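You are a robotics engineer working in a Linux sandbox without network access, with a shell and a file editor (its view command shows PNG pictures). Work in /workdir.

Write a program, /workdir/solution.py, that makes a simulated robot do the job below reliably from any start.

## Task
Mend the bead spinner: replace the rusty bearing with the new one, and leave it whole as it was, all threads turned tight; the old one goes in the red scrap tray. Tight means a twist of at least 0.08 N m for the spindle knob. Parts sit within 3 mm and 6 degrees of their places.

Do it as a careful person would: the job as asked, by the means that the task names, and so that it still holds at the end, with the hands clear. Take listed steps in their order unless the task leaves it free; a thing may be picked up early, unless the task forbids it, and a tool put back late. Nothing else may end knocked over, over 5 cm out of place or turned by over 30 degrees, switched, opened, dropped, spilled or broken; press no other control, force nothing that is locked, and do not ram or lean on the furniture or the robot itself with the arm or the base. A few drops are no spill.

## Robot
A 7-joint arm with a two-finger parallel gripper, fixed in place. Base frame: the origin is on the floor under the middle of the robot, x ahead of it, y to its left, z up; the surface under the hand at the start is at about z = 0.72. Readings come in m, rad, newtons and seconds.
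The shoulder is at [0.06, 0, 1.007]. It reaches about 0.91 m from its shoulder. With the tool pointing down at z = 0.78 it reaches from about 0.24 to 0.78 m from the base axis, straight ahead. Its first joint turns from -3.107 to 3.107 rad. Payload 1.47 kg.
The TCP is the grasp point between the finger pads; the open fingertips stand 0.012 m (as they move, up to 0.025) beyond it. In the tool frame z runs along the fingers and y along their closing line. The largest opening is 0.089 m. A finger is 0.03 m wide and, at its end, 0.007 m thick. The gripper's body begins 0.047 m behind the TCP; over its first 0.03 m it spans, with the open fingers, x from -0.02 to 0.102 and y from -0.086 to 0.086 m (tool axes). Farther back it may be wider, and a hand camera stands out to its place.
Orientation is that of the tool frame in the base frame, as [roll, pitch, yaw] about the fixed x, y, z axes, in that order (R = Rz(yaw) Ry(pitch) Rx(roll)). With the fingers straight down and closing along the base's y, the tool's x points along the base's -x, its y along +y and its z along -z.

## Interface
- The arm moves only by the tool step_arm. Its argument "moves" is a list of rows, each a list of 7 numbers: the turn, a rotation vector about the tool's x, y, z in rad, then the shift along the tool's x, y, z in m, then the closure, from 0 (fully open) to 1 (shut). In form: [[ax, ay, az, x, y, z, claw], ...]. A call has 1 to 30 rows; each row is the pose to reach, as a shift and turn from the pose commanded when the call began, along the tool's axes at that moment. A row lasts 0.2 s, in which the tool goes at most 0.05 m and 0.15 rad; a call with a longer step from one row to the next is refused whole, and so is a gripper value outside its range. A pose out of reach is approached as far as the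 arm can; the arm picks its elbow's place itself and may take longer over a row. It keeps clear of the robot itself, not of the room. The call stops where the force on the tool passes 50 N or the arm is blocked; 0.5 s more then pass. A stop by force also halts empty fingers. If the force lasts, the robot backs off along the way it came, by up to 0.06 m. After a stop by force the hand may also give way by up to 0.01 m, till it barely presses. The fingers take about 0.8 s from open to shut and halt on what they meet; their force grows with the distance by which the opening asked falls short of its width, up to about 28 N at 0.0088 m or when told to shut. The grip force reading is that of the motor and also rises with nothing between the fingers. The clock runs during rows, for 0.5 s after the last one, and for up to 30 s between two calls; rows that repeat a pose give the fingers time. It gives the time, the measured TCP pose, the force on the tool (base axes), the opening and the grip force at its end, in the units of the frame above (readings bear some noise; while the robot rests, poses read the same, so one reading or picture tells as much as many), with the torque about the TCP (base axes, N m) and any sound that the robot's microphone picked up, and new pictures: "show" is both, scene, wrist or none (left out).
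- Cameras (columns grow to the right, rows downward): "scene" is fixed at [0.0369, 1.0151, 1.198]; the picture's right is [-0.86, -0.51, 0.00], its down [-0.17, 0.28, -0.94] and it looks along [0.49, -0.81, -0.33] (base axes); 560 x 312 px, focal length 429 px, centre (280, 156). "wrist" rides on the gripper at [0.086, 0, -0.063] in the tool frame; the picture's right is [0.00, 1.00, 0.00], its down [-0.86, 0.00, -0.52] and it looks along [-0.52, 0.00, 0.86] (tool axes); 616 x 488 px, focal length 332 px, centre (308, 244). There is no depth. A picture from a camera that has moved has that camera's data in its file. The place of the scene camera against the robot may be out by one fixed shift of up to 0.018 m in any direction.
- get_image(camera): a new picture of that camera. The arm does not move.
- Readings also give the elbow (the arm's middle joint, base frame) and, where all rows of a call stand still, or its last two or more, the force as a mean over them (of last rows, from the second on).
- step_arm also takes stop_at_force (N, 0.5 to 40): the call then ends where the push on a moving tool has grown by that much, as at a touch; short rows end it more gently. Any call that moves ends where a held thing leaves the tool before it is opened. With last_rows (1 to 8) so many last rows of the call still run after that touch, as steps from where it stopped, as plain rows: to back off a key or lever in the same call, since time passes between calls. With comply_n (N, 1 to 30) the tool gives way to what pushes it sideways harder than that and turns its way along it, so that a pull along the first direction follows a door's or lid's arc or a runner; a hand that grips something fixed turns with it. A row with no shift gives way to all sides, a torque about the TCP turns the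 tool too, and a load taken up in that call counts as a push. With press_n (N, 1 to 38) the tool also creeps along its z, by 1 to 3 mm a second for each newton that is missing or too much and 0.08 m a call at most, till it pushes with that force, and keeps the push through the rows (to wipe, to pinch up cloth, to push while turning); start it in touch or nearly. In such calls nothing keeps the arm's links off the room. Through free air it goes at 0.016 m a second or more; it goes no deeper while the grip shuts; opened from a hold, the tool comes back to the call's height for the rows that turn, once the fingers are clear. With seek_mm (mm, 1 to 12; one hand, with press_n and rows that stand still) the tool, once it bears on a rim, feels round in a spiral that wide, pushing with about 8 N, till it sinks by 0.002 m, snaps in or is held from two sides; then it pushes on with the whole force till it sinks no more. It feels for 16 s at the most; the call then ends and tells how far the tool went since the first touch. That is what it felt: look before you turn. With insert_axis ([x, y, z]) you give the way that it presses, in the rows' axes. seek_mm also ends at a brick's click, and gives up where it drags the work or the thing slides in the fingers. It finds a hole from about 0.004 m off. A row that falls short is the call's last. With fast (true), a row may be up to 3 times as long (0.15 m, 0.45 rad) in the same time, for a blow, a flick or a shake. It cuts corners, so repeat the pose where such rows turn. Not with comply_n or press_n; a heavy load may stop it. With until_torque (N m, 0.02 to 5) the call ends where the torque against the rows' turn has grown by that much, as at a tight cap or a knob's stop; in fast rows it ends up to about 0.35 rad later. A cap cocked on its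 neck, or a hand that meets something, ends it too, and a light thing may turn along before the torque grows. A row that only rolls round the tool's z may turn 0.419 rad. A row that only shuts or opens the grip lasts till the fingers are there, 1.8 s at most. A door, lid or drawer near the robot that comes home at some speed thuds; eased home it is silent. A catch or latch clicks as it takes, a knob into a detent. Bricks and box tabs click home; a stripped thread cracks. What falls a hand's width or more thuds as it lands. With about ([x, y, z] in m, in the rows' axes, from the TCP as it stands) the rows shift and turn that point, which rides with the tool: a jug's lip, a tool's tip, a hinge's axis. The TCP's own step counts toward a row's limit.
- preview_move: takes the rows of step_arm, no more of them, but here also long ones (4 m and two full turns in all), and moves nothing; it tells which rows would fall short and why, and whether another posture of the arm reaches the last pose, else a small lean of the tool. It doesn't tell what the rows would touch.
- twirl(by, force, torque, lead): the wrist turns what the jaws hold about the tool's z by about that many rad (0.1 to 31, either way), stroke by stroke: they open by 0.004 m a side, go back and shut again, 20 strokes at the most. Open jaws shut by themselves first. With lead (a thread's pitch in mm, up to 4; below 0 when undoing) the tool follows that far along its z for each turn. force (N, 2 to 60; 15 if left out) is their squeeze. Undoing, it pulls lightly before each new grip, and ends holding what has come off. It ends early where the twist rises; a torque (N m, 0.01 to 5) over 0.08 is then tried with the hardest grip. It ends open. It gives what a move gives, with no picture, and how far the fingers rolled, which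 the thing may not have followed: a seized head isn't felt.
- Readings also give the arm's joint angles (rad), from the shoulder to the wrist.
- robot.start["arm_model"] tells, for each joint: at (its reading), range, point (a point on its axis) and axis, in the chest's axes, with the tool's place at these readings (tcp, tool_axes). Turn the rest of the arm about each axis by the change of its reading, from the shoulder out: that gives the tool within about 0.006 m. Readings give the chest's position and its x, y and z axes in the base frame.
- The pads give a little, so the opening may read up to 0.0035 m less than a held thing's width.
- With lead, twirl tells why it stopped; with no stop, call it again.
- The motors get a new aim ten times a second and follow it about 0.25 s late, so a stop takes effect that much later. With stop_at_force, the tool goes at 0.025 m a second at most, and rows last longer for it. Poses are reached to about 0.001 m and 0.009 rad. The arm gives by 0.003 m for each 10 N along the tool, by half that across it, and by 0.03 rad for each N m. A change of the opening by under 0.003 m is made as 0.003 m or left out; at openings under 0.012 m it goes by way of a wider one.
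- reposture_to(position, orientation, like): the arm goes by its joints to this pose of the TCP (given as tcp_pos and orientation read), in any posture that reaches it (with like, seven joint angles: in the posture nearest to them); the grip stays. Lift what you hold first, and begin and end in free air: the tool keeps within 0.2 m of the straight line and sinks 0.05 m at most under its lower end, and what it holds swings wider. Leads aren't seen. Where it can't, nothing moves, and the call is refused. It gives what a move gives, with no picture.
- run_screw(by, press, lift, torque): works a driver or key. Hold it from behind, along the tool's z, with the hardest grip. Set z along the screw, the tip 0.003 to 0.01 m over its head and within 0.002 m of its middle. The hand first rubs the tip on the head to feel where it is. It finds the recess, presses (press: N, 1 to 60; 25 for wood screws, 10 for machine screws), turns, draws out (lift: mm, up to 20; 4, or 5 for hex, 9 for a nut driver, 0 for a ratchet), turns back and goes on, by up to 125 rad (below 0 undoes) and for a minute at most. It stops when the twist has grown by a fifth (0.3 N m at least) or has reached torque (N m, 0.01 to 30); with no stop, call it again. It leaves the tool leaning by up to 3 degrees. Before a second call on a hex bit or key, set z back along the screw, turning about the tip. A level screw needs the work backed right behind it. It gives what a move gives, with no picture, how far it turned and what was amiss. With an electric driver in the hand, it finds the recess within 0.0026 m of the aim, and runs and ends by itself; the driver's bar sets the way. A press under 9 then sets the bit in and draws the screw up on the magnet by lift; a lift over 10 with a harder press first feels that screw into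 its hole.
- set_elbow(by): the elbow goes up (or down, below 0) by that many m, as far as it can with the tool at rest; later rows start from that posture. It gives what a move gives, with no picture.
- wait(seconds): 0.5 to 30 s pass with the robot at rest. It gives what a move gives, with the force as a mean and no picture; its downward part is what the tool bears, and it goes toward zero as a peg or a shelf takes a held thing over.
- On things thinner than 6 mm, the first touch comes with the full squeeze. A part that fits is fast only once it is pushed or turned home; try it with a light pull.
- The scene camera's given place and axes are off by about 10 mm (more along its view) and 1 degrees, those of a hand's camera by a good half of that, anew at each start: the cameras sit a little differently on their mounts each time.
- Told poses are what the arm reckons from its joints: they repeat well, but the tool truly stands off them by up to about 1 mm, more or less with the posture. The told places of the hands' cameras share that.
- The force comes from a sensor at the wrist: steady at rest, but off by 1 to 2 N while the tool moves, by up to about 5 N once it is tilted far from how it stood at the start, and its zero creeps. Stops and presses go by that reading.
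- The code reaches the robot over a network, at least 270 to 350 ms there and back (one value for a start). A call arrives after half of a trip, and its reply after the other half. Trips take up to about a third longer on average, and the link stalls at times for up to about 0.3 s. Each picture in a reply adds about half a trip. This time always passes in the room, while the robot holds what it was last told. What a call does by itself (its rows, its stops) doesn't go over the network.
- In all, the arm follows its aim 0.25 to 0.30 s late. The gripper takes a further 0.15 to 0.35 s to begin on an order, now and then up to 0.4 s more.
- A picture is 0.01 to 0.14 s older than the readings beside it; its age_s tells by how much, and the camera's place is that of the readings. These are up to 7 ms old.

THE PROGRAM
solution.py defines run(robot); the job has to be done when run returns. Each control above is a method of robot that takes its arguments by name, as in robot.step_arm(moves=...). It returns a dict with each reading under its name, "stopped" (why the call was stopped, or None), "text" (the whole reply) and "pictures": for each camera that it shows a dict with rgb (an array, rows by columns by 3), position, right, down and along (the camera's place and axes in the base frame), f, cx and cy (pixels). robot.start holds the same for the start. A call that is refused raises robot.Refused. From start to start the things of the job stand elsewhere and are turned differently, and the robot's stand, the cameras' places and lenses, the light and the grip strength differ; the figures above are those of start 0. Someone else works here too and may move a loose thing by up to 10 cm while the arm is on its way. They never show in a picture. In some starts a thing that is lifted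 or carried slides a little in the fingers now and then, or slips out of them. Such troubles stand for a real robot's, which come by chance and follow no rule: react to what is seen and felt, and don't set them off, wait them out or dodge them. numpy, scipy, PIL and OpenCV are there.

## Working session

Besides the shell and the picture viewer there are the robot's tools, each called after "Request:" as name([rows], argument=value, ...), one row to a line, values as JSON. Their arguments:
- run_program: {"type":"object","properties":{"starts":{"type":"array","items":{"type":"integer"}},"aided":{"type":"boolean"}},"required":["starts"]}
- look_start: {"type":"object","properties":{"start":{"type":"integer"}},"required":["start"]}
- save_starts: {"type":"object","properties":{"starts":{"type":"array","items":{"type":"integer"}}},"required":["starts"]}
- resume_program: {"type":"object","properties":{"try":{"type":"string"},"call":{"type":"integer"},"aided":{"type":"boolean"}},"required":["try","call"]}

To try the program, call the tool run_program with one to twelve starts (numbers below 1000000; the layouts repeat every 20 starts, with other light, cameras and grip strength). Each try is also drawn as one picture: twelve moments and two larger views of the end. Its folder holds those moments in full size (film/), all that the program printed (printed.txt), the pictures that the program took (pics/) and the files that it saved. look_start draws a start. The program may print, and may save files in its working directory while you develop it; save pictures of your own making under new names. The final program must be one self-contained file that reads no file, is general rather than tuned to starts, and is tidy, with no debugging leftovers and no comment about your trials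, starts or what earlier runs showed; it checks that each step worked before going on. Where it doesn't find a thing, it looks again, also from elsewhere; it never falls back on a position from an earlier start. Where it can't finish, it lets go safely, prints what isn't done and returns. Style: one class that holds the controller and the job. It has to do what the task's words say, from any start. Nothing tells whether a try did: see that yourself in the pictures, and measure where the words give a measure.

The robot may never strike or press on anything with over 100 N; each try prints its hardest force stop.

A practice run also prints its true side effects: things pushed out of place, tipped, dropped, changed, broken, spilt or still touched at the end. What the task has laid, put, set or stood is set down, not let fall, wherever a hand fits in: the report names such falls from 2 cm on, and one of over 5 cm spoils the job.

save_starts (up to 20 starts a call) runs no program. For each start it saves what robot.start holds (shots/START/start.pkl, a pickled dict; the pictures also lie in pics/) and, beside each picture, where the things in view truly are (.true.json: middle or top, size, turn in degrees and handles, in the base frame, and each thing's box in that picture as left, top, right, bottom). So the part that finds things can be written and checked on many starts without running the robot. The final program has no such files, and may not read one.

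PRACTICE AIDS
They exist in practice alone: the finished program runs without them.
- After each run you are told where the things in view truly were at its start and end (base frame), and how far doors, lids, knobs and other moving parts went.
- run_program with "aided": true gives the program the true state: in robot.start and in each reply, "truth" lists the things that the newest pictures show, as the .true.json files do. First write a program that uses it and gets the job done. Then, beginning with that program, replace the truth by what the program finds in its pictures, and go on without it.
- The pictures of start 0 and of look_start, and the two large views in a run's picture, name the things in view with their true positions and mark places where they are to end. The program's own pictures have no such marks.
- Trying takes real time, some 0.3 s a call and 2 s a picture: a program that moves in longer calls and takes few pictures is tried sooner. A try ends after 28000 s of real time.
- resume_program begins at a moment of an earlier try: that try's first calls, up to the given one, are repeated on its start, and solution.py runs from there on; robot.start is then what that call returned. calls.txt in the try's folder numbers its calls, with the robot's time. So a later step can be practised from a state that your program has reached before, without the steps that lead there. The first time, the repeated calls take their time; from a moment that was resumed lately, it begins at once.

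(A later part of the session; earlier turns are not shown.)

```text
truly, at the end (base frame, m): spinner bowl middle [0.479, 0.311, 0.806], turned -89.0 degrees; twirl grip middle [0.479, 0.311, 0.842], turned -88.0 degrees; spindle knob middle [0.479, 0.311, 0.867], turned -32.0 degrees; rusty bearing middle [0.494, 0.515, 0.753], turned -64.0 degrees; red scrap tray top [0.495, 0.514, 0.748], turned 90.0 degrees; spinner foot middle [0.479, 0.311, 0.806], turned -89.0 degrees; bead spinner project board middle [0.435, 0.314, 0.737], turned -90.0 degrees; red scrap tray middle [0.495, 0.514, 0.756], turned -90.0 degrees; bead spinner leaflet middle [0.773, 0.415, 0.853], turned -96.0 degrees
  1.  -0.9]
 715.4 #296   < thread_on knob False w 0.0318 T [0.16, -0.04, 0.02]
 715.4 #296  < screw_on knob False w 0.0318 T [0.16, -0.04, 0.02]
 715.4 #296  > pick_up knob
 717.9 #298   pic 44 detect knob 0.01 None  cpu 0.0 q [ 0.5  0.4  0.1  2.  -0.1  0.8 -0.9]
 717.9 #298   pic 44 detect knob 0.12 [0.4236 0.2596 0.7447] err [-78.4 162.6   1.2] cpu 0.2 q [ 0.5  0.4  0.1  2.  -0.1  0.8 -0.9]
 724.4 #302   pic 45 detect knob 0.01 None  cpu 0.0 q [ 0.5  0.1  0.1  2.3 -0.   0.7 -0.7]
 724.4 #302   pic 45 detect knob 0.12 None  cpu 0.2 q [ 0.5  0.1  0.1  2.3 -0.   0.7 -0.7]
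 724.4 #302   > search knob
 732.6 #306    pic 46 detect knob 0.33 [0.5033 0.0963 0.7447] err [ 1.3 -0.7  1.2] cpu 0.5 q [ 0.5  0.2  0.1  1.4  0.2  1.8 -2.5]
 739.6 #309   pic 47 detect knob 0.01 [0.5022 0.098  0.7447] err [0.2 1.  1.2] cpu 0.0 q [ 0.3  0.2 -0.1  2.3  0.   0.7 -1.4]
 739.6 #309   > clamp knob
 750.9 #314   HOLD knob true-believed [-0.5 -0.5  0.3] tilt 0 z 0.765 w 0.0215
 750.9 #314  > screw_on knob
 750.9 #314   > thread_on knob
 755.9 #316    !! HOLD knob true-believed [-0.7  0.5  2.9] tilt 1 z 0.895 w 0.0215
 757.4 #318    pic 48 detect foot 0.01 [0.4796 0.3115 0.7447] err [0.6 1.5 0.7] cpu 0.0 q [ 0.6  0.2  0.1  1.9 -0.   1.  -0.9]
 763.3 #321    stop stopped in row 8: the force on the tool changed by as much as was aske z 0.8938 F [-0.4, -1.5, -0.1]
 826.4 #322   rolled 19.373 z 0.8917 w 0.0329 T [0.21, -0.03, 0.01]
 833.6 #327   pic 49 detect foot 0.01 [0.4793 0.3114 0.7447] err [0.3 0.4 0.7] cpu 0.0 q [ 0.4  0.2  0.3  1.9 -0.1  1.  -0.9]
 833.6 #327   > clamp knob
 910.8 #332   HOLD knob true-believed [-0.2 -0.   0.6] tilt 0 z 0.867 w 0.0326
 910.8 #332   stop the twist at the wrist rose to the torque asked for z 0.8861 F [0.4, -1.3, -0.4]
 910.8 #332   rolled 18.047 z 0.8861 w 0.0326 T [0.2, 0.05, 0.0]
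 916.9 #337   pic 50 detect foot 0.01 [0.4793 0.3111 0.7447] err [0.3 0.1 0.7] cpu 0.0 q [ 0.3  0.2  0.4  1.9 -0.1  1.  -0.9]
 916.9 #337   > clamp knob
 924.4 #341   > tighten
 925.5 #342    HOLD knob true-believed [-0.2 -0.2  0.2] tilt 0 z 0.867 w 0.0215
 925.5 #342   < tighten True w 0.0215 T [0.22, 0.07, 0.15]
The spinner is mended.
 930.6 #346  END {'new bearing': ([0.479, 0.311, 0.779], 0, -110.0), 'bowl': ([0.479, 0.311, 0.806], 0, -89.0), 'sleeve': ([0.479, 0.311, 0.842], 0, -88.0), 'knob': ([0.479, 0.311, 0.867], 0, -32.0), 'foot': ([0.479, 0.311, 0.806], 0, -89.0), 'tray': ([0.495, 0.514, 0.756], 0, -90.0), 'old bearing': ([0.494, 0.515, 0.753], 0, -64.0)}

start 8: the program ran to its end; ended at 474 s after 163 calls; force stops 0; side effects: none; picture: runs/016_start8/film.png
truly, at the start (base frame, m): new bearing middle [0.355, 0.404, 0.753], turned -90.0 degrees; spinner bowl middle [0.485, 0.264, 0.806], turned -90.0 degrees; twirl grip middle [0.485, 0.264, 0.842], turned -90.0 degrees; spindle knob middle [0.485, 0.264, 0.867], turned -90.0 degrees; red scrap tray top [0.495, 0.464, 0.748], turned 90.0 degrees
truly, at the end (base frame, m): new bearing middle [0.484, 0.264, 0.779], turned -112.0 degrees; spinner bowl middle [0.626, 0.225, 0.768], turned -14.0 degrees; twirl grip middle [0.515, 0.024, 0.759], turned -90.0 degrees; spindle knob middle [0.43, 0.024, 0.752], turned -68.0 degrees; rusty bearing middle [0.495, 0.464, 0.753], turned -76.0 degrees; red scrap tray top [0.495, 0.464, 0.748], turned 90.0 degrees; spinner foot middle [0.485, 0.264, 0.806], turned -90.0 degrees; bead spinner project board middle [0.435, 0.264, 0.737], turned -90.0 degrees; bead spinner leaflet middle [0.749, 0.261, 0.853], turned -94.0 degrees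; red scrap tray middle [0.495, 0.464, 0.756], turned -90.0 degrees
 -3.4] cpu 0.0 q [ 0.4  0.6  0.9  2.  -1.   1.3 -0.7]
 399.8 #124   pic 19 detect new bearing 0.01 [0.3598 0.4004 0.7441] err [ 4.8 -3.6 -3.4] cpu 0.0 q [ 0.4  0.6  0.9  2.  -1.   1.3 -0.7]
 399.8 #124   > rest_height new bearing
 399.8 #124   < rest_height new bearing (np.True_, np.float64(0.7481193773084964)) w 0.0456 T [-0.12, -0.01, -0.02]
 399.8 #124   pic 19 detect new bearing 0.012 [0.3556 0.4035 0.7481] err [ 0.6 -0.5  0.6] cpu 0.0 q [ 0.4  0.6  0.9  2.  -1.   1.3 -0.7]
 399.8 #124   > clamp new bearing
 410.2 #129   HOLD new bearing true-believed [ 0.7 -0.4  0. ] tilt 0 z 0.765 w 0.0276
 410.2 #129  > thread_on new bearing
 416.1 #133   pic 20 detect foot 0.01 [0.485  0.2627 0.7441] err [-0.  -1.3  0.1] cpu 0.0 q [ 0.   0.4  0.9  1.9 -0.8  1.3 -0.9]
 427.1 #137   stop stopped in row 7: the force on the tool changed by as much as was aske z 0.8024 F [-0.1, 0.6, 0.5]
 431.3 #139  > pick_up bowl
 435.3 #142   pic 21 detect bowl 0.01 [0.4644 0.1197 0.7441] err [-0.6  0.7  0.1] cpu 0.0 q [-0.4  0.   0.7  2.4 -0.   0.7 -1.2]
 435.3 #142   > clamp bowl
 445.6 #147   HOLD bowl true-believed [-0.9 -0.5  0.4] tilt 0 z 0.776 w 0.0219
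 445.6 #147  > thread_on bowl
 451.1 #151   pic 22 detect foot 0.01 None  cpu 0.0 q [-0.2  0.2  0.8  2.  -0.2  1.  -0.9]
 451.1 #151   pic 22 detect foot 0.12 None  cpu 0.0 q [-0.2  0.2  0.8  2.  -0.2  1.  -0.9]
 451.1 #151   > search foot
 457.7 #153    !! HOLD bowl true-believed [-8.8  0.3 -0.6] tilt 21 z 1.061 w 0.0219
 457.7 #154    pic 23 detect foot 0.33 None  cpu 0.1 q [-0.4  0.2  1.   1.5  0.1  1.8 -2.5]
 460.7 #156    pic 24 detect foot 0.33 None  cpu 0.0 q [ 0.2  0.6  1.   1.  -0.2  1.9 -2.1]
 464.8 #158    pic 25 detect foot 0.33 None  cpu 0.1 q [-0.6 -0.1  0.8  1.8  0.2  1.8 -3. ]
 468.1 #160    !! HOLD bowl true-believed [-8.7  1.9 -1.8] tilt 20 z 1.062 w 0.0219
 468.1 #160    pic 26 detect foot 0.33 None  cpu 0.1 q [-0.1  0.6  0.9  1.  -0.2  2.  -2.4]
Stopped: could not find the foot. Not done: put the bowl back; put the sleeve back; screw the knob tight.
 470.1 #161  !! HOLD bowl true-believed [-232.3  -36.2  229.6] tilt 18 z 0.768 w 0.0321
 470.1 #161  !! SOUND ['heard: thud, thud']
 473.0 #164  END {'new bearing': ([0.484, 0.264, 0.779], 0, -112.0), 'bowl': ([0.626, 0.225, 0.768], 18, -14.0), 'sleeve': ([0.515, 0.024, 0.759], 0, -90.0), 'knob': ([0.43, 0.024, 0.752], 0, -68.0), 'foot': ([0.485, 0.264, 0.806], 0, -90.0), 'tray': ([0.495, 0.464, 0.756], 0, -90.0), 'old bearing': ([0.495, 0.464, 0.753], 0, -76.0)}

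start 9: the program ran to its end; ended at 821 s after 291 calls; force stops 0; side effects: none; picture: runs/016_start9/film.png
truly, at the start (base frame, m): new bearing middle [0.405, 0.404, 0.753], turned -90.0 degrees; spinner bowl middle [0.535, 0.264, 0.806], turned -90.0 degrees; twirl grip middle [0.535, 0.264, 0.842], turned -90.0 degrees; spindle knob middle [0.535, 0.264, 0.867], turned -90.0 degrees; red scrap tray top [0.545, 0.464, 0.748], turned 90.0 degrees
truly, at the end (base frame, m): spinner bowl middle [0.528, 0.261, 0.806], turned -100.0 degrees; twirl grip middle [0.528, 0.261, 0.842], turned -90.0 degrees; spindle knob middle [0.528, 0.261, 0.867], turned 148.0 degrees; rusty bearing middle [0.545, 0.463, 0.753], turned -66.0 degrees; red scrap tray top [0.545, 0.464, 0.748], turned 90.0 degrees; spinner foot middle [0.528, 0.261, 0.806], turned -91.0 degrees; bead spinner project board middle [0.485, 0.264, 0.737], turned -90.0 degrees; red scrap tray middle [0.545, 0.464, 0.756], turned -90.0 degrees; bead spinner leaflet middle [0.792, 0.331, 0.853], turned -89.0 degrees
  0.6] cpu 0.0 q [-0.   0.3  0.6  1.9 -0.2  1.  -0.9]
 601.4 #237    stop stopped in row 6: the force on the tool changed by as much as was aske z 0.8981 F [0.2, -0.5, 0.7]
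 604.5 #240    pic 34 detect foot 0.01 [0.5275 0.2621 0.7446] err [-0.5  1.1  0.6] cpu 0.0 q [-0.   0.3  0.6  1.8 -0.2  1.  -0.9]
 609.9 #243    stop stopped in row 5: the force on the tool changed by as much as was aske z 0.8982 F [0.5, 0.0, 0.7]
 611.6 #244    > park knob
 621.1 #248     stop stopped in row 4: the force on the tool changed by as much as was aske z 0.7742 F [0.6, -0.3, -0.2]
 624.3 #250   < thread_on knob False w 0.0317 T [0.03, 0.03, -0.01]
 624.3 #250  < screw_on knob False w 0.0317 T [0.03, 0.03, -0.01]
 624.3 #250  > pick_up knob
 626.1 #252   pic 35 detect knob 0.01 [0.4802 0.0261 0.7446] err [-0.8  1.1  1.1] cpu 0.0 q [-0.3  0.1  0.4  2.4 -0.   0.7 -1.5]
 626.1 #252   > clamp knob
 637.0 #257   HOLD knob true-believed [-1.   0.2  0.6] tilt 0 z 0.765 w 0.0216
 637.0 #257  > screw_on knob
 637.0 #257   > thread_on knob
 643.5 #261    pic 36 detect foot 0.01 [0.5275 0.2623 0.7446] err [-0.5  1.3  0.6] cpu 0.0 q [ 0.   0.3  0.6  1.9 -0.2  1.  -0.9]
 649.5 #264    stop stopped in row 9: the force on the tool changed by as much as was aske z 0.8912 F [0.2, -0.4, 0.2]
 712.9 #265   !! HOLD knob true-believed [-0.9 -1.   1.8] tilt 0 z 0.869 w 0.0328
 712.9 #265   rolled 19.548 z 0.8888 w 0.0328 T [0.09, 0.1, -0.01]
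 720.2 #270   pic 37 detect foot 0.01 [0.5277 0.2622 0.7446] err [-0.3  1.2  0.6] cpu 0.0 q [ 0.2  0.3  0.3  1.9 -0.1  1.  -1. ]
 720.2 #270   > clamp knob
 797.0 #275   HOLD knob true-believed [0.4 0.9 0.4] tilt 0 z 0.867 w 0.0328
 797.0 #275   stop the twist at the wrist rose to the torque asked for z 0.8853 F [1.0, -0.5, 0.5]
 797.0 #275   rolled 17.767 z 0.8853 w 0.0328 T [0.07, 0.13, -0.01]
 803.4 #280   pic 38 detect foot 0.01 [0.5274 0.2624 0.7446] err [-0.6  1.4  0.6] cpu 0.0 q [ 0.2  0.3  0.3  1.9 -0.1  1.  -1. ]
 803.4 #280   > clamp knob
 810.6 #284   > tighten
 811.7 #285    HOLD knob true-believed [-1.3  0.7  0.1] tilt 0 z 0.867 w 0.022
 815.0 #288   < tighten True w 0.022 T [0.08, 0.13, 0.16]
The spinner is mended.
 820.1 #292  END {'new bearing': ([0.528, 0.261, 0.779], 0, -111.0), 'bowl': ([0.528, 0.261, 0.806], 0, -100.0), 'sleeve': ([0.528, 0.261, 0.842], 0, -90.0), 'knob': ([0.528, 0.261, 0.867], 0, 148.0), 'foot': ([0.528, 0.261, 0.806], 0, -91.0), 'tray': ([0.545, 0.464, 0.756], 0, -90.0), 'old bearing': ([0.545, 0.463, 0.753], 0, -66.0)}

start 10: the program ran to its end; ended at 759 s after 254 calls; force stops 0; side effects: none; picture: runs/016_start10/film.png
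truly, at the start (base frame, m): new bearing middle [0.305, 0.304, 0.753], turned -90.0 degrees; spinner bowl middle [0.435, 0.164, 0.806], turned -90.0 degrees; twirl grip middle [0.435, 0.164, 0.842], turned -90.0 degrees; spindle knob middle [0.435, 0.164, 0.867], turned -90.0 degrees; red scrap tray top [0.445, 0.364, 0.748], turned 90.0 degrees; spinner foot middle [0.435, 0.164, 0.806], turned -90.0 degrees; bead spinner project board middle [0.385, 0.164, 0.737], turned -90.0 degrees
truly, at the end (base frame, m): spinner bowl middle [0.435, 0.164, 0.806], turned -90.0 degrees; twirl grip middle [0.435, 0.164, 0.842], turned -91.0 degrees; spindle knob middle [0.435, 0.164, 0.867], turned -92.0 degrees; rusty bearing middle [0.447, 0.365, 0.753], turned -71.0 degrees; red scrap tray top [0.445, 0.364, 0.748], turned 90.0 degrees; spinner foot middle [0.435, 0.164, 0.806], turned -90.0 degrees; bead spinner project board middle [0.385, 0.164, 0.737], turned -90.0 degrees; red scrap tray middle [0.445, 0.364, 0.756], turned -90.0 degrees; bead spinner leaflet middle [0.692, 0.242, 0.853], turned -89.0 degrees
y as much as was aske z 0.9025 F [-0.4, -0.2, 0.8]
 524.3 #191   pic 27 detect foot 0.01 [0.4351 0.1646 0.7445] err [0.1 0.6 0.5] cpu 0.0 q [ 0.  -0.2  0.4  2.3  0.1  0.9 -1.2]
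 529.9 #194   stop stopped in row 7: the force on the tool changed by as much as was aske z 0.8923 F [-0.5, 0.2, 0.8]
 533.2 #197   pic 28 detect foot 0.01 [0.4351 0.1644 0.7445] err [0.1 0.4 0.5] cpu 0.0 q [ 0.  -0.2  0.4  2.3  0.1  1.  -1.2]
 538.2 #200   stop stopped in row 4: the force on the tool changed by as much as was aske z 0.9018 F [-1.0, -0.2, 0.7]
 541.4 #203   pic 29 detect foot 0.01 [0.4349 0.1645 0.7445] err [-0.1  0.5  0.5] cpu 0.0 q [ 0.  -0.2  0.4  2.3  0.1  1.  -1.2]
 550.1 #207   stop stopped in row 7: the force on the tool changed by as much as was aske z 0.8629 F [3.7, 1.8, -1.3]
 554.3 #209  > pick_up knob
 559.3 #212   pic 30 detect knob 0.01 [ 0.3793 -0.0749  0.7445] err [0.3 0.1 1. ] cpu 0.0 q [-0.2 -0.2 -0.1  2.7 -0.   0.6 -1.8]
 559.3 #212   > clamp knob
 569.8 #217   HOLD knob true-believed [-0.6 -0.3 -0.1] tilt 0 z 0.765 w 0.0221
 569.8 #217  > screw_on knob
 569.8 #217   > thread_on knob
 576.2 #221    pic 31 detect foot 0.01 [0.4347 0.1646 0.7445] err [-0.3  0.6  0.5] cpu 0.0 q [ 0.1 -0.1  0.3  2.4  0.1  0.9 -1.2]
 582.0 #224    stop stopped in row 8: the force on the tool changed by as much as was aske z 0.891 F [0.3, -0.3, 0.5]
 646.2 #225   rolled 19.548 z 0.8877 w 0.0327 T [0.0, 0.02, 0.0]
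 653.3 #230   pic 32 detect foot 0.01 [0.4348 0.1649 0.7445] err [-0.2  0.9  0.5] cpu 0.0 q [ 0.3 -0.1  0.1  2.3  0.   0.9 -1.2]
 653.3 #230   > clamp knob
 731.5 #235   HOLD knob true-believed [ 0.7  0.5 -1.6] tilt 0 z 0.867 w 0.0327
 731.5 #235   stop the twist at the wrist rose to the torque asked for z 0.884 F [-0.1, 0.1, 0.0]
 731.5 #235   rolled 17.767 z 0.884 w 0.0327 T [-0.01, 0.01, 0.0]
 738.2 #240   pic 33 detect foot 0.01 [0.4348 0.165  0.7445] err [-0.2  1.   0.5] cpu 0.0 q [ 0.3 -0.1  0.1  2.3  0.   0.9 -1.2]
 738.2 #240   > clamp knob
 745.4 #244   > tighten
 746.5 #245    HOLD knob true-believed [-1.   0.3  0.1] tilt 0 z 0.867 w 0.0215
 753.1 #251   < tighten True w 0.0215 T [0.03, 0.02, 0.18]
The spinner is mended.
 758.1 #255  END {'new bearing': ([0.435, 0.164, 0.779], 0, -118.0), 'bowl': ([0.435, 0.164, 0.806], 0, -90.0), 'sleeve': ([0.435, 0.164, 0.842], 0, -91.0), 'knob': ([0.435, 0.164, 0.867], 0, -92.0), 'foot': ([0.435, 0.164, 0.806], 0, -90.0), 'tray': ([0.445, 0.364, 0.756], 0, -90.0), 'old bearing': ([0.447, 0.365, 0.753], 0, -71.0)}

start 11: the program ran to its end; ended at 484 s after 164 calls; force stops 0; side effects: none; picture: runs/016_start11/film.png
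truly, at the start (base frame, m): new bearing middle [0.305, 0.304, 0.753], turned -90.0 degrees; spinner bowl middle [0.435, 0.164, 0.806], turned -90.0 degrees; twirl grip middle [0.435, 0.164, 0.842], turned -90.0 degrees; spindle knob middle [0.435, 0.164, 0.867], turned -90.0 degrees; red scrap tray top [0.445, 0.364, 0.748], turned 90.0 degrees; spinner foot middle [0.435, 0.164, 0.806], turned -90.0 degrees; bead spinner project board middle [0.385, 0.164, 0.737], turned -90.0 degrees
truly, at the end (base frame, m): new bearing middle [0.436, 0.164, 0.779], turned -118.0 degrees; spinner bowl middle [0.574, 0.194, 0.764], turned -2.0 degrees; twirl grip middle [0.464, -0.077, 0.759], turned -90.0 degrees; spindle knob middle [0.379, -0.076, 0.752], turned -91.0 degrees; rusty bearing middle [0.446, 0.366, 0.753], turned -70.0 degrees; red scrap tray top [0.445, 0.364, 0.748], turned 90.0 degrees; spinner foot middle [0.435, 0.164, 0.806], turned -90.0 degrees; bead spinner project board middle [0.385, 0.164, 0.737], turned -90.0 degrees; bead spinner leaflet middle [0.703, 0.157, 0.853], turned -87.0 degrees; red scrap tray middle [0.445, 0.364, 0.756], turned -90.0 degrees
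up new bearing
 401.1 #121   pic 18 detect new bearing 0.01 [0.3048 0.3035 0.7444] err [-0.2 -0.5 -3.1] cpu 0.0 q [ 0.4 -0.3  0.4  2.7  0.8  0.6 -1.4]
 408.3 #125   pic 19 detect new bearing 0.01 [0.3087 0.3012 0.7444] err [ 3.7 -2.8 -3.1] cpu 0.0 q [ 0.2  0.2  1.   2.4 -0.8  1.  -0.7]
 408.3 #125   > rest_height new bearing
 408.3 #125   < rest_height new bearing (np.True_, np.float64(0.7483925851458857)) w 0.0455 T [0.11, -0.02, 0.06]
 408.3 #125   pic 19 detect new bearing 0.012 [0.3045 0.3046 0.7484] err [-0.5  0.6  0.9] cpu 0.0 q [ 0.2  0.2  1.   2.4 -0.8  1.  -0.7]
 408.3 #125   > clamp new bearing
 419.0 #130   HOLD new bearing true-believed [-0.4  0.2  1.3] tilt 0 z 0.765 w 0.0275
 419.0 #130  > thread_on new bearing
 425.1 #134   pic 20 detect foot 0.01 [0.4353 0.1637 0.7444] err [ 0.3 -0.3  0.4] cpu 0.0 q [-0.1 -0.   0.8  2.3 -0.6  1.1 -1. ]
 436.2 #138   stop stopped in row 6: the force on the tool changed by as much as was aske z 0.8028 F [-1.1, 0.0, 0.5]
 440.3 #140  > pick_up bowl
 444.5 #143   pic 21 detect bowl 0.01 [0.4148 0.0195 0.7444] err [0.8 0.5 0.4] cpu 0.0 q [-0.2 -0.2  0.3  2.6  0.1  0.7 -1.6]
 444.5 #143   > clamp bowl
 455.1 #148   HOLD bowl true-believed [-1.2 -0.1  0.4] tilt 0 z 0.777 w 0.022
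 455.1 #148  > thread_on bowl
 460.7 #152   pic 22 detect foot 0.01 None  cpu 0.0 q [-0.1 -0.2  0.5  2.3  0.1  1.  -1.2]
 460.7 #152   pic 22 detect foot 0.12 None  cpu 0.0 q [-0.1 -0.2  0.5  2.3  0.1  1.  -1.2]
 460.7 #152   > search foot
 467.4 #154    !! HOLD bowl true-believed [-8.3 -0.2 -0.7] tilt 20 z 1.065 w 0.022
 467.4 #155    pic 23 detect foot 0.33 None  cpu 0.0 q [ 0.1 -0.2  0.2  1.9  0.2  1.8 -2.8]
 470.6 #157    pic 24 detect foot 0.33 None  cpu 0.0 q [ 0.3  0.1  0.4  1.6  0.2  1.8 -2.4]
 474.6 #159    pic 25 detect foot 0.33 None  cpu 0.1 q [ 0.2 -0.3 -0.1  2.  -0.   1.8 -3.1]
 478.1 #161    pic 26 detect foot 0.33 None  cpu 0.1 q [ 0.3  0.1  0.   1.5  0.1  1.8 -2.8]
Stopped: could not find the foot. Not done: put the bowl back; put the sleeve back; screw the knob tight.
 480.1 #162  !! HOLD bowl true-believed [-229.7   26.7  240.2] tilt 4 z 0.764 w 0.0319
 480.1 #162  !! SOUND ['heard: thud']
 483.1 #165  END {'new bearing': ([0.436, 0.164, 0.779], 0, -118.0), 'bowl': ([0.574, 0.194, 0.764], 4, -2.0), 'sleeve': ([0.464, -0.077, 0.759], 0, -90.0), 'knob': ([0.379, -0.076, 0.752], 0, -91.0), 'foot': ([0.435, 0.164, 0.806], 0, -90.0), 'tray': ([0.445, 0.364, 0.756], 0, -90.0), 'old bearing': ([0.446, 0.366, 0.753], 0, -70.0)}

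start 12: the program ran to its end; ended at 1060 s after 496 calls; force stops 0; side effects: none; picture: runs/016_start12/film.png
truly, at the start (base frame, m): new bearing middle [0.405, 0.454, 0.753], turned -90.0 degrees; spinner bowl middle [0.535, 0.314, 0.806], turned -90.0 degrees; twirl grip middle [0.535, 0.314, 0.842], turned -90.0 degrees; spindle knob middle [0.535, 0.314, 0.867], turned -90.0 degrees; red scrap tray top [0.545, 0.514, 0.748], turned 90.0 degrees
truly, at the end (base frame, m): new bearing middle [0.535, 0.313, 0.779], turned -54.0 degrees; spinner bowl middle [0.515, 0.169, 0.765], turned -90.0 degrees; twirl grip middle [0.566, 0.073, 0.759], turned -90.0 degrees; spindle knob middle [0.481, 0.073, 0.752], turned 149.0 degrees; rusty bearing middle [0.399, 0.351, 0.749], turned 102.0 degrees; red scrap tray top [0.545, 0.514, 0.748], turned 90.0 degrees; spinner foot middle [0.534, 0.313, 0.806], turned -90.0 degrees; bead spinner project board middle [0.485, 0.314, 0.737], turned -90.0 degrees; red scrap tray middle [0.545, 0.514, 0.756], turned -90.0 degrees; bead spinner leaflet middle [0.781, 0.302, 0.853], turned -91.0 degrees
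ilt 0 z 0.779 w 0.0278
1038.1 #483   !! TRUE old bearing moved [0.537 0.313 0.889] -> [0.534 0.313 0.888] tilt 9 yaw 136.0
1038.1 #483   !! HOLD new bearing true-believed [59.5  1.4 95.5] tilt 0 z 0.779 w 0.0278
1038.1 #484   pic 77 detect foot 0.01 [0.5344 0.3127 0.7441] err [ 0.4 -0.3  0.1] cpu 0.0 q [ 0.6  0.5  0.3  1.6 -0.7  1.3 -1.1]
1040.0 #485   !! TRUE old bearing moved [0.534 0.313 0.888] -> [0.532 0.314 0.884] tilt 8 yaw 136.0
1040.0 #485   !! HOLD new bearing true-believed [56.7  3.1 92.4] tilt 0 z 0.779 w 0.0278
1041.5 #486   !! TRUE old bearing moved [0.532 0.314 0.884] -> [0.531 0.313 0.877] tilt 8 yaw 136.0
1041.5 #486   !! HOLD new bearing true-believed [52.7  3.  86. ] tilt 0 z 0.779 w 0.0278
1043.0 #487   !! TRUE old bearing moved [0.531 0.313 0.877] -> [0.531 0.313 0.874] tilt 8 yaw 136.0
1043.0 #487   !! HOLD new bearing true-believed [51.3  2.7 83.8] tilt 0 z 0.779 w 0.0278
1043.0 #487   stop stopped in row 3: the force on the tool changed by as much as was aske z 0.9021 F [0.1, -0.9, 0.1]
1044.6 #488   !! TRUE old bearing moved [0.531 0.313 0.874] -> [0.532 0.313 0.888] tilt 8 yaw 136.0
1044.6 #488   !! HOLD new bearing true-believed [58.6  2.3 95.5] tilt 0 z 0.779 w 0.0278
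1044.6 #488   > park new bearing
1046.8 #489    !! TRUE old bearing moved [0.532 0.313 0.888] -> [0.398 0.35  0.89 ] tilt 8 yaw 103.0
1046.8 #489    !! HOLD new bearing true-believed [ 30.4 137.9 114.9] tilt 0 z 0.779 w 0.0278
1049.1 #490    !! TRUE old bearing moved [0.398 0.35  0.89 ] -> [0.399 0.35  0.776] tilt 9 yaw 103.0
1049.1 #490    !! HOLD new bearing true-believed [-29.8 136.4  18.3] tilt 0 z 0.779 w 0.0278
1051.4 #491    !! TRUE old bearing moved [0.399 0.35  0.776] -> [0.399 0.35  0.752] tilt 9 yaw 102.0
1051.4 #491    !! HOLD new bearing true-believed [-42.7 136.4  -1.9] tilt 0 z 0.779 w 0.0278
1052.8 #492    stop stopped in row 3: the force on the tool changed by as much as was aske z 0.7794 F [-0.1, -0.8, -0.1]
1055.9 #494  < thread_on new bearing False w 0.0377 T [0.12, -0.04, 0.03]
Stopped: the new bearing could not be handled. Not done: fit the new bearing; put the bowl back; put the sleeve back; screw the knob tight.
1058.9 #496  END {'new bearing': ([0.535, 0.313, 0.779], 0, -54.0), 'bowl': ([0.515, 0.169, 0.765], 0, -90.0), 'sleeve': ([0.566, 0.073, 0.759], 0, -90.0), 'knob': ([0.481, 0.073, 0.752], 0, 149.0), 'foot': ([0.534, 0.313, 0.806], 0, -90.0), 'tray': ([0.545, 0.514, 0.756], 0, -90.0), 'old bearing': ([0.399, 0.351, 0.749], 0, 102.0)}
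```

```bash
cd /workdir
cp main.py main_016.py
for s in 0 2 3 5; do echo == $s; grep -E '!!|left the|False|None|> (draw|pick|park|disc|thread)|felt|Stopped' runs/016_start$s/printed.txt | sed -e 's/true-believed//' -e 's/; the commanded pose is//' -e 's/ T \[.*//' -e 's/ cpu.*//' | cut -c1-130 | head -75; done
```

```text
== 0
  35.9 #21   felt [np.float64(0.7443)] seen 0.7442105141015277
  45.9 #28  > draw_off knob
 272.4 #58  > park knob
 286.5 #65  > draw_off sleeve
 304.5 #74  > park sleeve
 317.3 #80  > draw_off bowl
 338.1 #88  > park bowl
 350.0 #94  > draw_off old bearing
 372.8 #103  > discard old bearing
 375.5 #104   !! HOLD old bearing  [-2.3  0.1  1.6] tilt 24 z 0.895 w 0.0277
 379.2 #107   !! HOLD old bearing  [-0.8 -0.3 -0. ] tilt 1 z 0.895 w 0.0277
 387.1 #111   !! HOLD old bearing  [ 0.6 -0.2  1.4] tilt 0 z 0.753 w 0.0374
 393.8 #116  > pick_up new bearing
 416.9 #128  > thread_on new bearing
 438.3 #138  > pick_up bowl
 453.1 #146  > thread_on bowl
 473.1 #156  > pick_up sleeve
 488.7 #164  > thread_on sleeve
 539.8 #196  !! HOLD sleeve  [0.7 1.6 0.8] tilt 0 z 0.842 w 0.0281
 541.6 #197  > pick_up knob
 557.2 #205   > thread_on knob
 559.5 #206    !! HOLD knob  [-0.1 -0.6  2.8] tilt 1 z 0.896 w 0.0218
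 562.4 #207    !! HOLD knob  [-0.3 -0.9  4.5] tilt 0 z 0.893 w 0.0215
 570.6 #213    !! TRUE new bearing moved [0.485 0.264 0.779] -> [0.482 0.262 0.779] tilt 0 yaw -113.0
 570.6 #213    !! TRUE bowl moved [0.485 0.264 0.806] -> [0.482 0.262 0.806] tilt 0 yaw -89.0
 570.6 #213    !! TRUE foot moved [0.485 0.264 0.806] -> [0.482 0.263 0.806] tilt 0 yaw -90.0
 575.7 #217    !! HOLD knob  [0.6 0.1 5.5] tilt 1 z 0.875 w 0.0215
 585.7 #224    !! TRUE new bearing moved [0.483 0.262 0.779] -> [0.48  0.261 0.779] tilt 0 yaw -113.0
 585.7 #224    !! TRUE sleeve moved [0.482 0.263 0.842] -> [0.48  0.261 0.842] tilt 0 yaw -91.0
 585.7 #224    !! TRUE foot moved [0.482 0.263 0.806] -> [0.48  0.261 0.806] tilt 0 yaw -90.0
 633.5 #260    > park knob
 645.2 #266   < thread_on knob False w 0.0316
 645.2 #266  < screw_on knob False w 0.0316
 645.2 #266  > pick_up knob
 657.0 #273   > thread_on knob
== 2
  36.5 #21   felt [np.float64(0.7447)] seen 0.7439788887620226
  47.6 #28  > draw_off knob
 265.2 #60  > park knob
 278.3 #66  > draw_off sleeve
 297.2 #75  > park sleeve
 310.8 #81  > draw_off bowl
 333.1 #90  > park bowl
 345.5 #96  > draw_off old bearing
 369.3 #105  > discard old bearing
 371.9 #106   !! HOLD old bearing  [-3.   0.   2.4] tilt 23 z 0.902 w 0.0276
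 375.8 #109   !! HOLD old bearing  [-0.2 -0.2  1.5] tilt 0 z 0.893 w 0.0276
 391.4 #118  > pick_up new bearing
 415.3 #130  > thread_on new bearing
 500.6 #185   > park new bearing
 511.5 #190    !! HOLD new bearing  [ 2.6 -1.  -2. ] tilt 0 z 0.749 w 0.0377
 513.2 #191  < thread_on new bearing False w 0.0377
 513.2 #191  > pick_up new bearing
 537.4 #204  > thread_on new bearing
 567.8 #223   !! HOLD new bearing  [-2.2 -0.1  2.9] tilt 2 z 0.862 w 0.0276
 593.1 #237  !! HOLD new bearing  [-1.1 -0.8  2.8] tilt 0 z 0.779 w 0.0377
 595.9 #238  > pick_up bowl
 611.1 #246  > thread_on bowl
 616.9 #250   !! HOLD bowl  [-3.  -1.5  1. ] tilt 0 z 0.907 w 0.0221
 620.3 #252   !! HOLD bowl  [-1.7 -0.4  0.8] tilt 0 z 0.895 w 0.0221
 631.8 #259   !! HOLD bowl  [-2.4  0.1  0.8] tilt 2 z 0.878 w 0.0221
 641.3 #265   !! HOLD bowl  [-2.5  0.   0.1] tilt 0 z 0.878 w 0.0221
 668.8 #280  > pick_up sleeve
 684.7 #288  > thread_on sleeve
 703.7 #298  > pick_up knob
 719.9 #306   > thread_on knob
 795.2 #314   !! HOLD knob  [ 0.4 -0.3  0.2] tilt 0 z 0.87 w 0.0324
== 3
  25.2 #16  < calibrate False w 0.0889
  71.4 #40   felt [np.float64(0.7444999999999999)] seen 0.7437584229537667
  81.8 #47  > draw_off knob
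 299.4 #78   !! HOLD knob  [0.2 0.5 2.5] tilt 1 z 0.893 w 0.0217
 299.4 #78  > park knob
 311.9 #84  > draw_off sleeve
 329.1 #92  > park sleeve
 342.2 #98  > draw_off bowl
 363.0 #106  > park bowl
 375.3 #112  > draw_off old bearing
 398.3 #121  > discard old bearing
 401.0 #122   !! HOLD old bearing  [-2.6 -0.4  1.3] tilt 23 z 0.894 w 0.0281
 404.9 #125   !! HOLD old bearing  [-0.3  0.5  0.5] tilt 0 z 0.894 w 0.0281
 413.2 #129   !! HOLD old bearing  [ 0.9 -0.2  1.5] tilt 0 z 0.753 w 0.0376
 419.0 #133  > pick_up new bearing
 441.1 #145  > thread_on new bearing
 462.5 #155  > pick_up bowl
 477.7 #163  > thread_on bowl
 479.7 #164   !! HOLD bowl  [ -0.1  -3.7 108.1] tilt 0 z 0.765 w 0.0
 479.7 #164   stop stopped in row 6: the held thing left the tool  z 0.9001 F [-0.3, 0.1, 0.2]
 487.1 #169  < thread_on bowl False w 0.0319
 487.1 #169  > pick_up bowl
 489.6 #171   pic 30 detect bowl 0.01 None 
 489.6 #171   pic 30 detect bowl 0.12 None 
 514.8 #183  > thread_on bowl
 533.9 #195   !! HOLD bowl  [-1.1  0.2  0.3] tilt 3 z 0.876 w 0.022
 543.5 #201   !! HOLD bowl  [-0.9 -0.2  0.1] tilt 0 z 0.878 w 0.022
 567.7 #215  !! HOLD bowl  [-0.8  0.2  2.1] tilt 0 z 0.806 w 0.0319
 570.0 #216  > pick_up sleeve
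 585.5 #224  > thread_on sleeve
 604.5 #234  > pick_up knob
 620.0 #242   > thread_on knob
 630.0 #248    !! HOLD knob  [ 0.7 -0.8  1.1] tilt 1 z 0.882 w 0.0217
 632.6 #249    !! HOLD knob  [-0.2  0.1  0.1] tilt 0 z 0.873 w 0.0217
== 5
  33.8 #21   felt [np.float64(0.7444)] seen 0.744090020801118
  44.3 #28  > draw_off knob
 261.0 #58  > park knob
 273.6 #64  > draw_off sleeve
 291.0 #73  > park sleeve
 303.5 #79  > draw_off bowl
 325.3 #88  > park bowl
 337.0 #94  > draw_off old bearing
 359.5 #103  > discard old bearing
 362.2 #104   !! HOLD old bearing  [-2.2  0.2  1.3] tilt 24 z 0.9 w 0.0281
 364.5 #106   !! HOLD old bearing  [-0.2 -0.2  0.2] tilt 0 z 0.894 w 0.0281
 372.4 #110   !! HOLD old bearing  [-0.4 -0.6  2. ] tilt 0 z 0.753 w 0.0377
 378.9 #115  > pick_up new bearing
 400.6 #127  > thread_on new bearing
 421.4 #137  > pick_up bowl
 435.6 #145  > thread_on bowl
 455.1 #155  > pick_up sleeve
 460.0 #157   !! TRUE sleeve moved [ 0.514 -0.026  0.759] -> [0.513 0.023 0.76 ] tilt 6 yaw -102.0
 460.0 #158   !! TRUE sleeve moved [0.513 0.023 0.76 ] -> [0.513 0.058 0.759] tilt 0 yaw -87.0
 460.0 #158   pic 22 detect sleeve 0.01 None 
 460.0 #158   pic 22 detect sleeve 0.12 None 
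 486.3 #170  > thread_on sleeve
 568.1 #227   > park sleeve
 580.5 #233  < thread_on sleeve False w 0.0275
 580.5 #233  > pick_up sleeve
 592.1 #240  > thread_on sleeve
 627.6 #262  > pick_up knob
 642.7 #270   > thread_on knob
```

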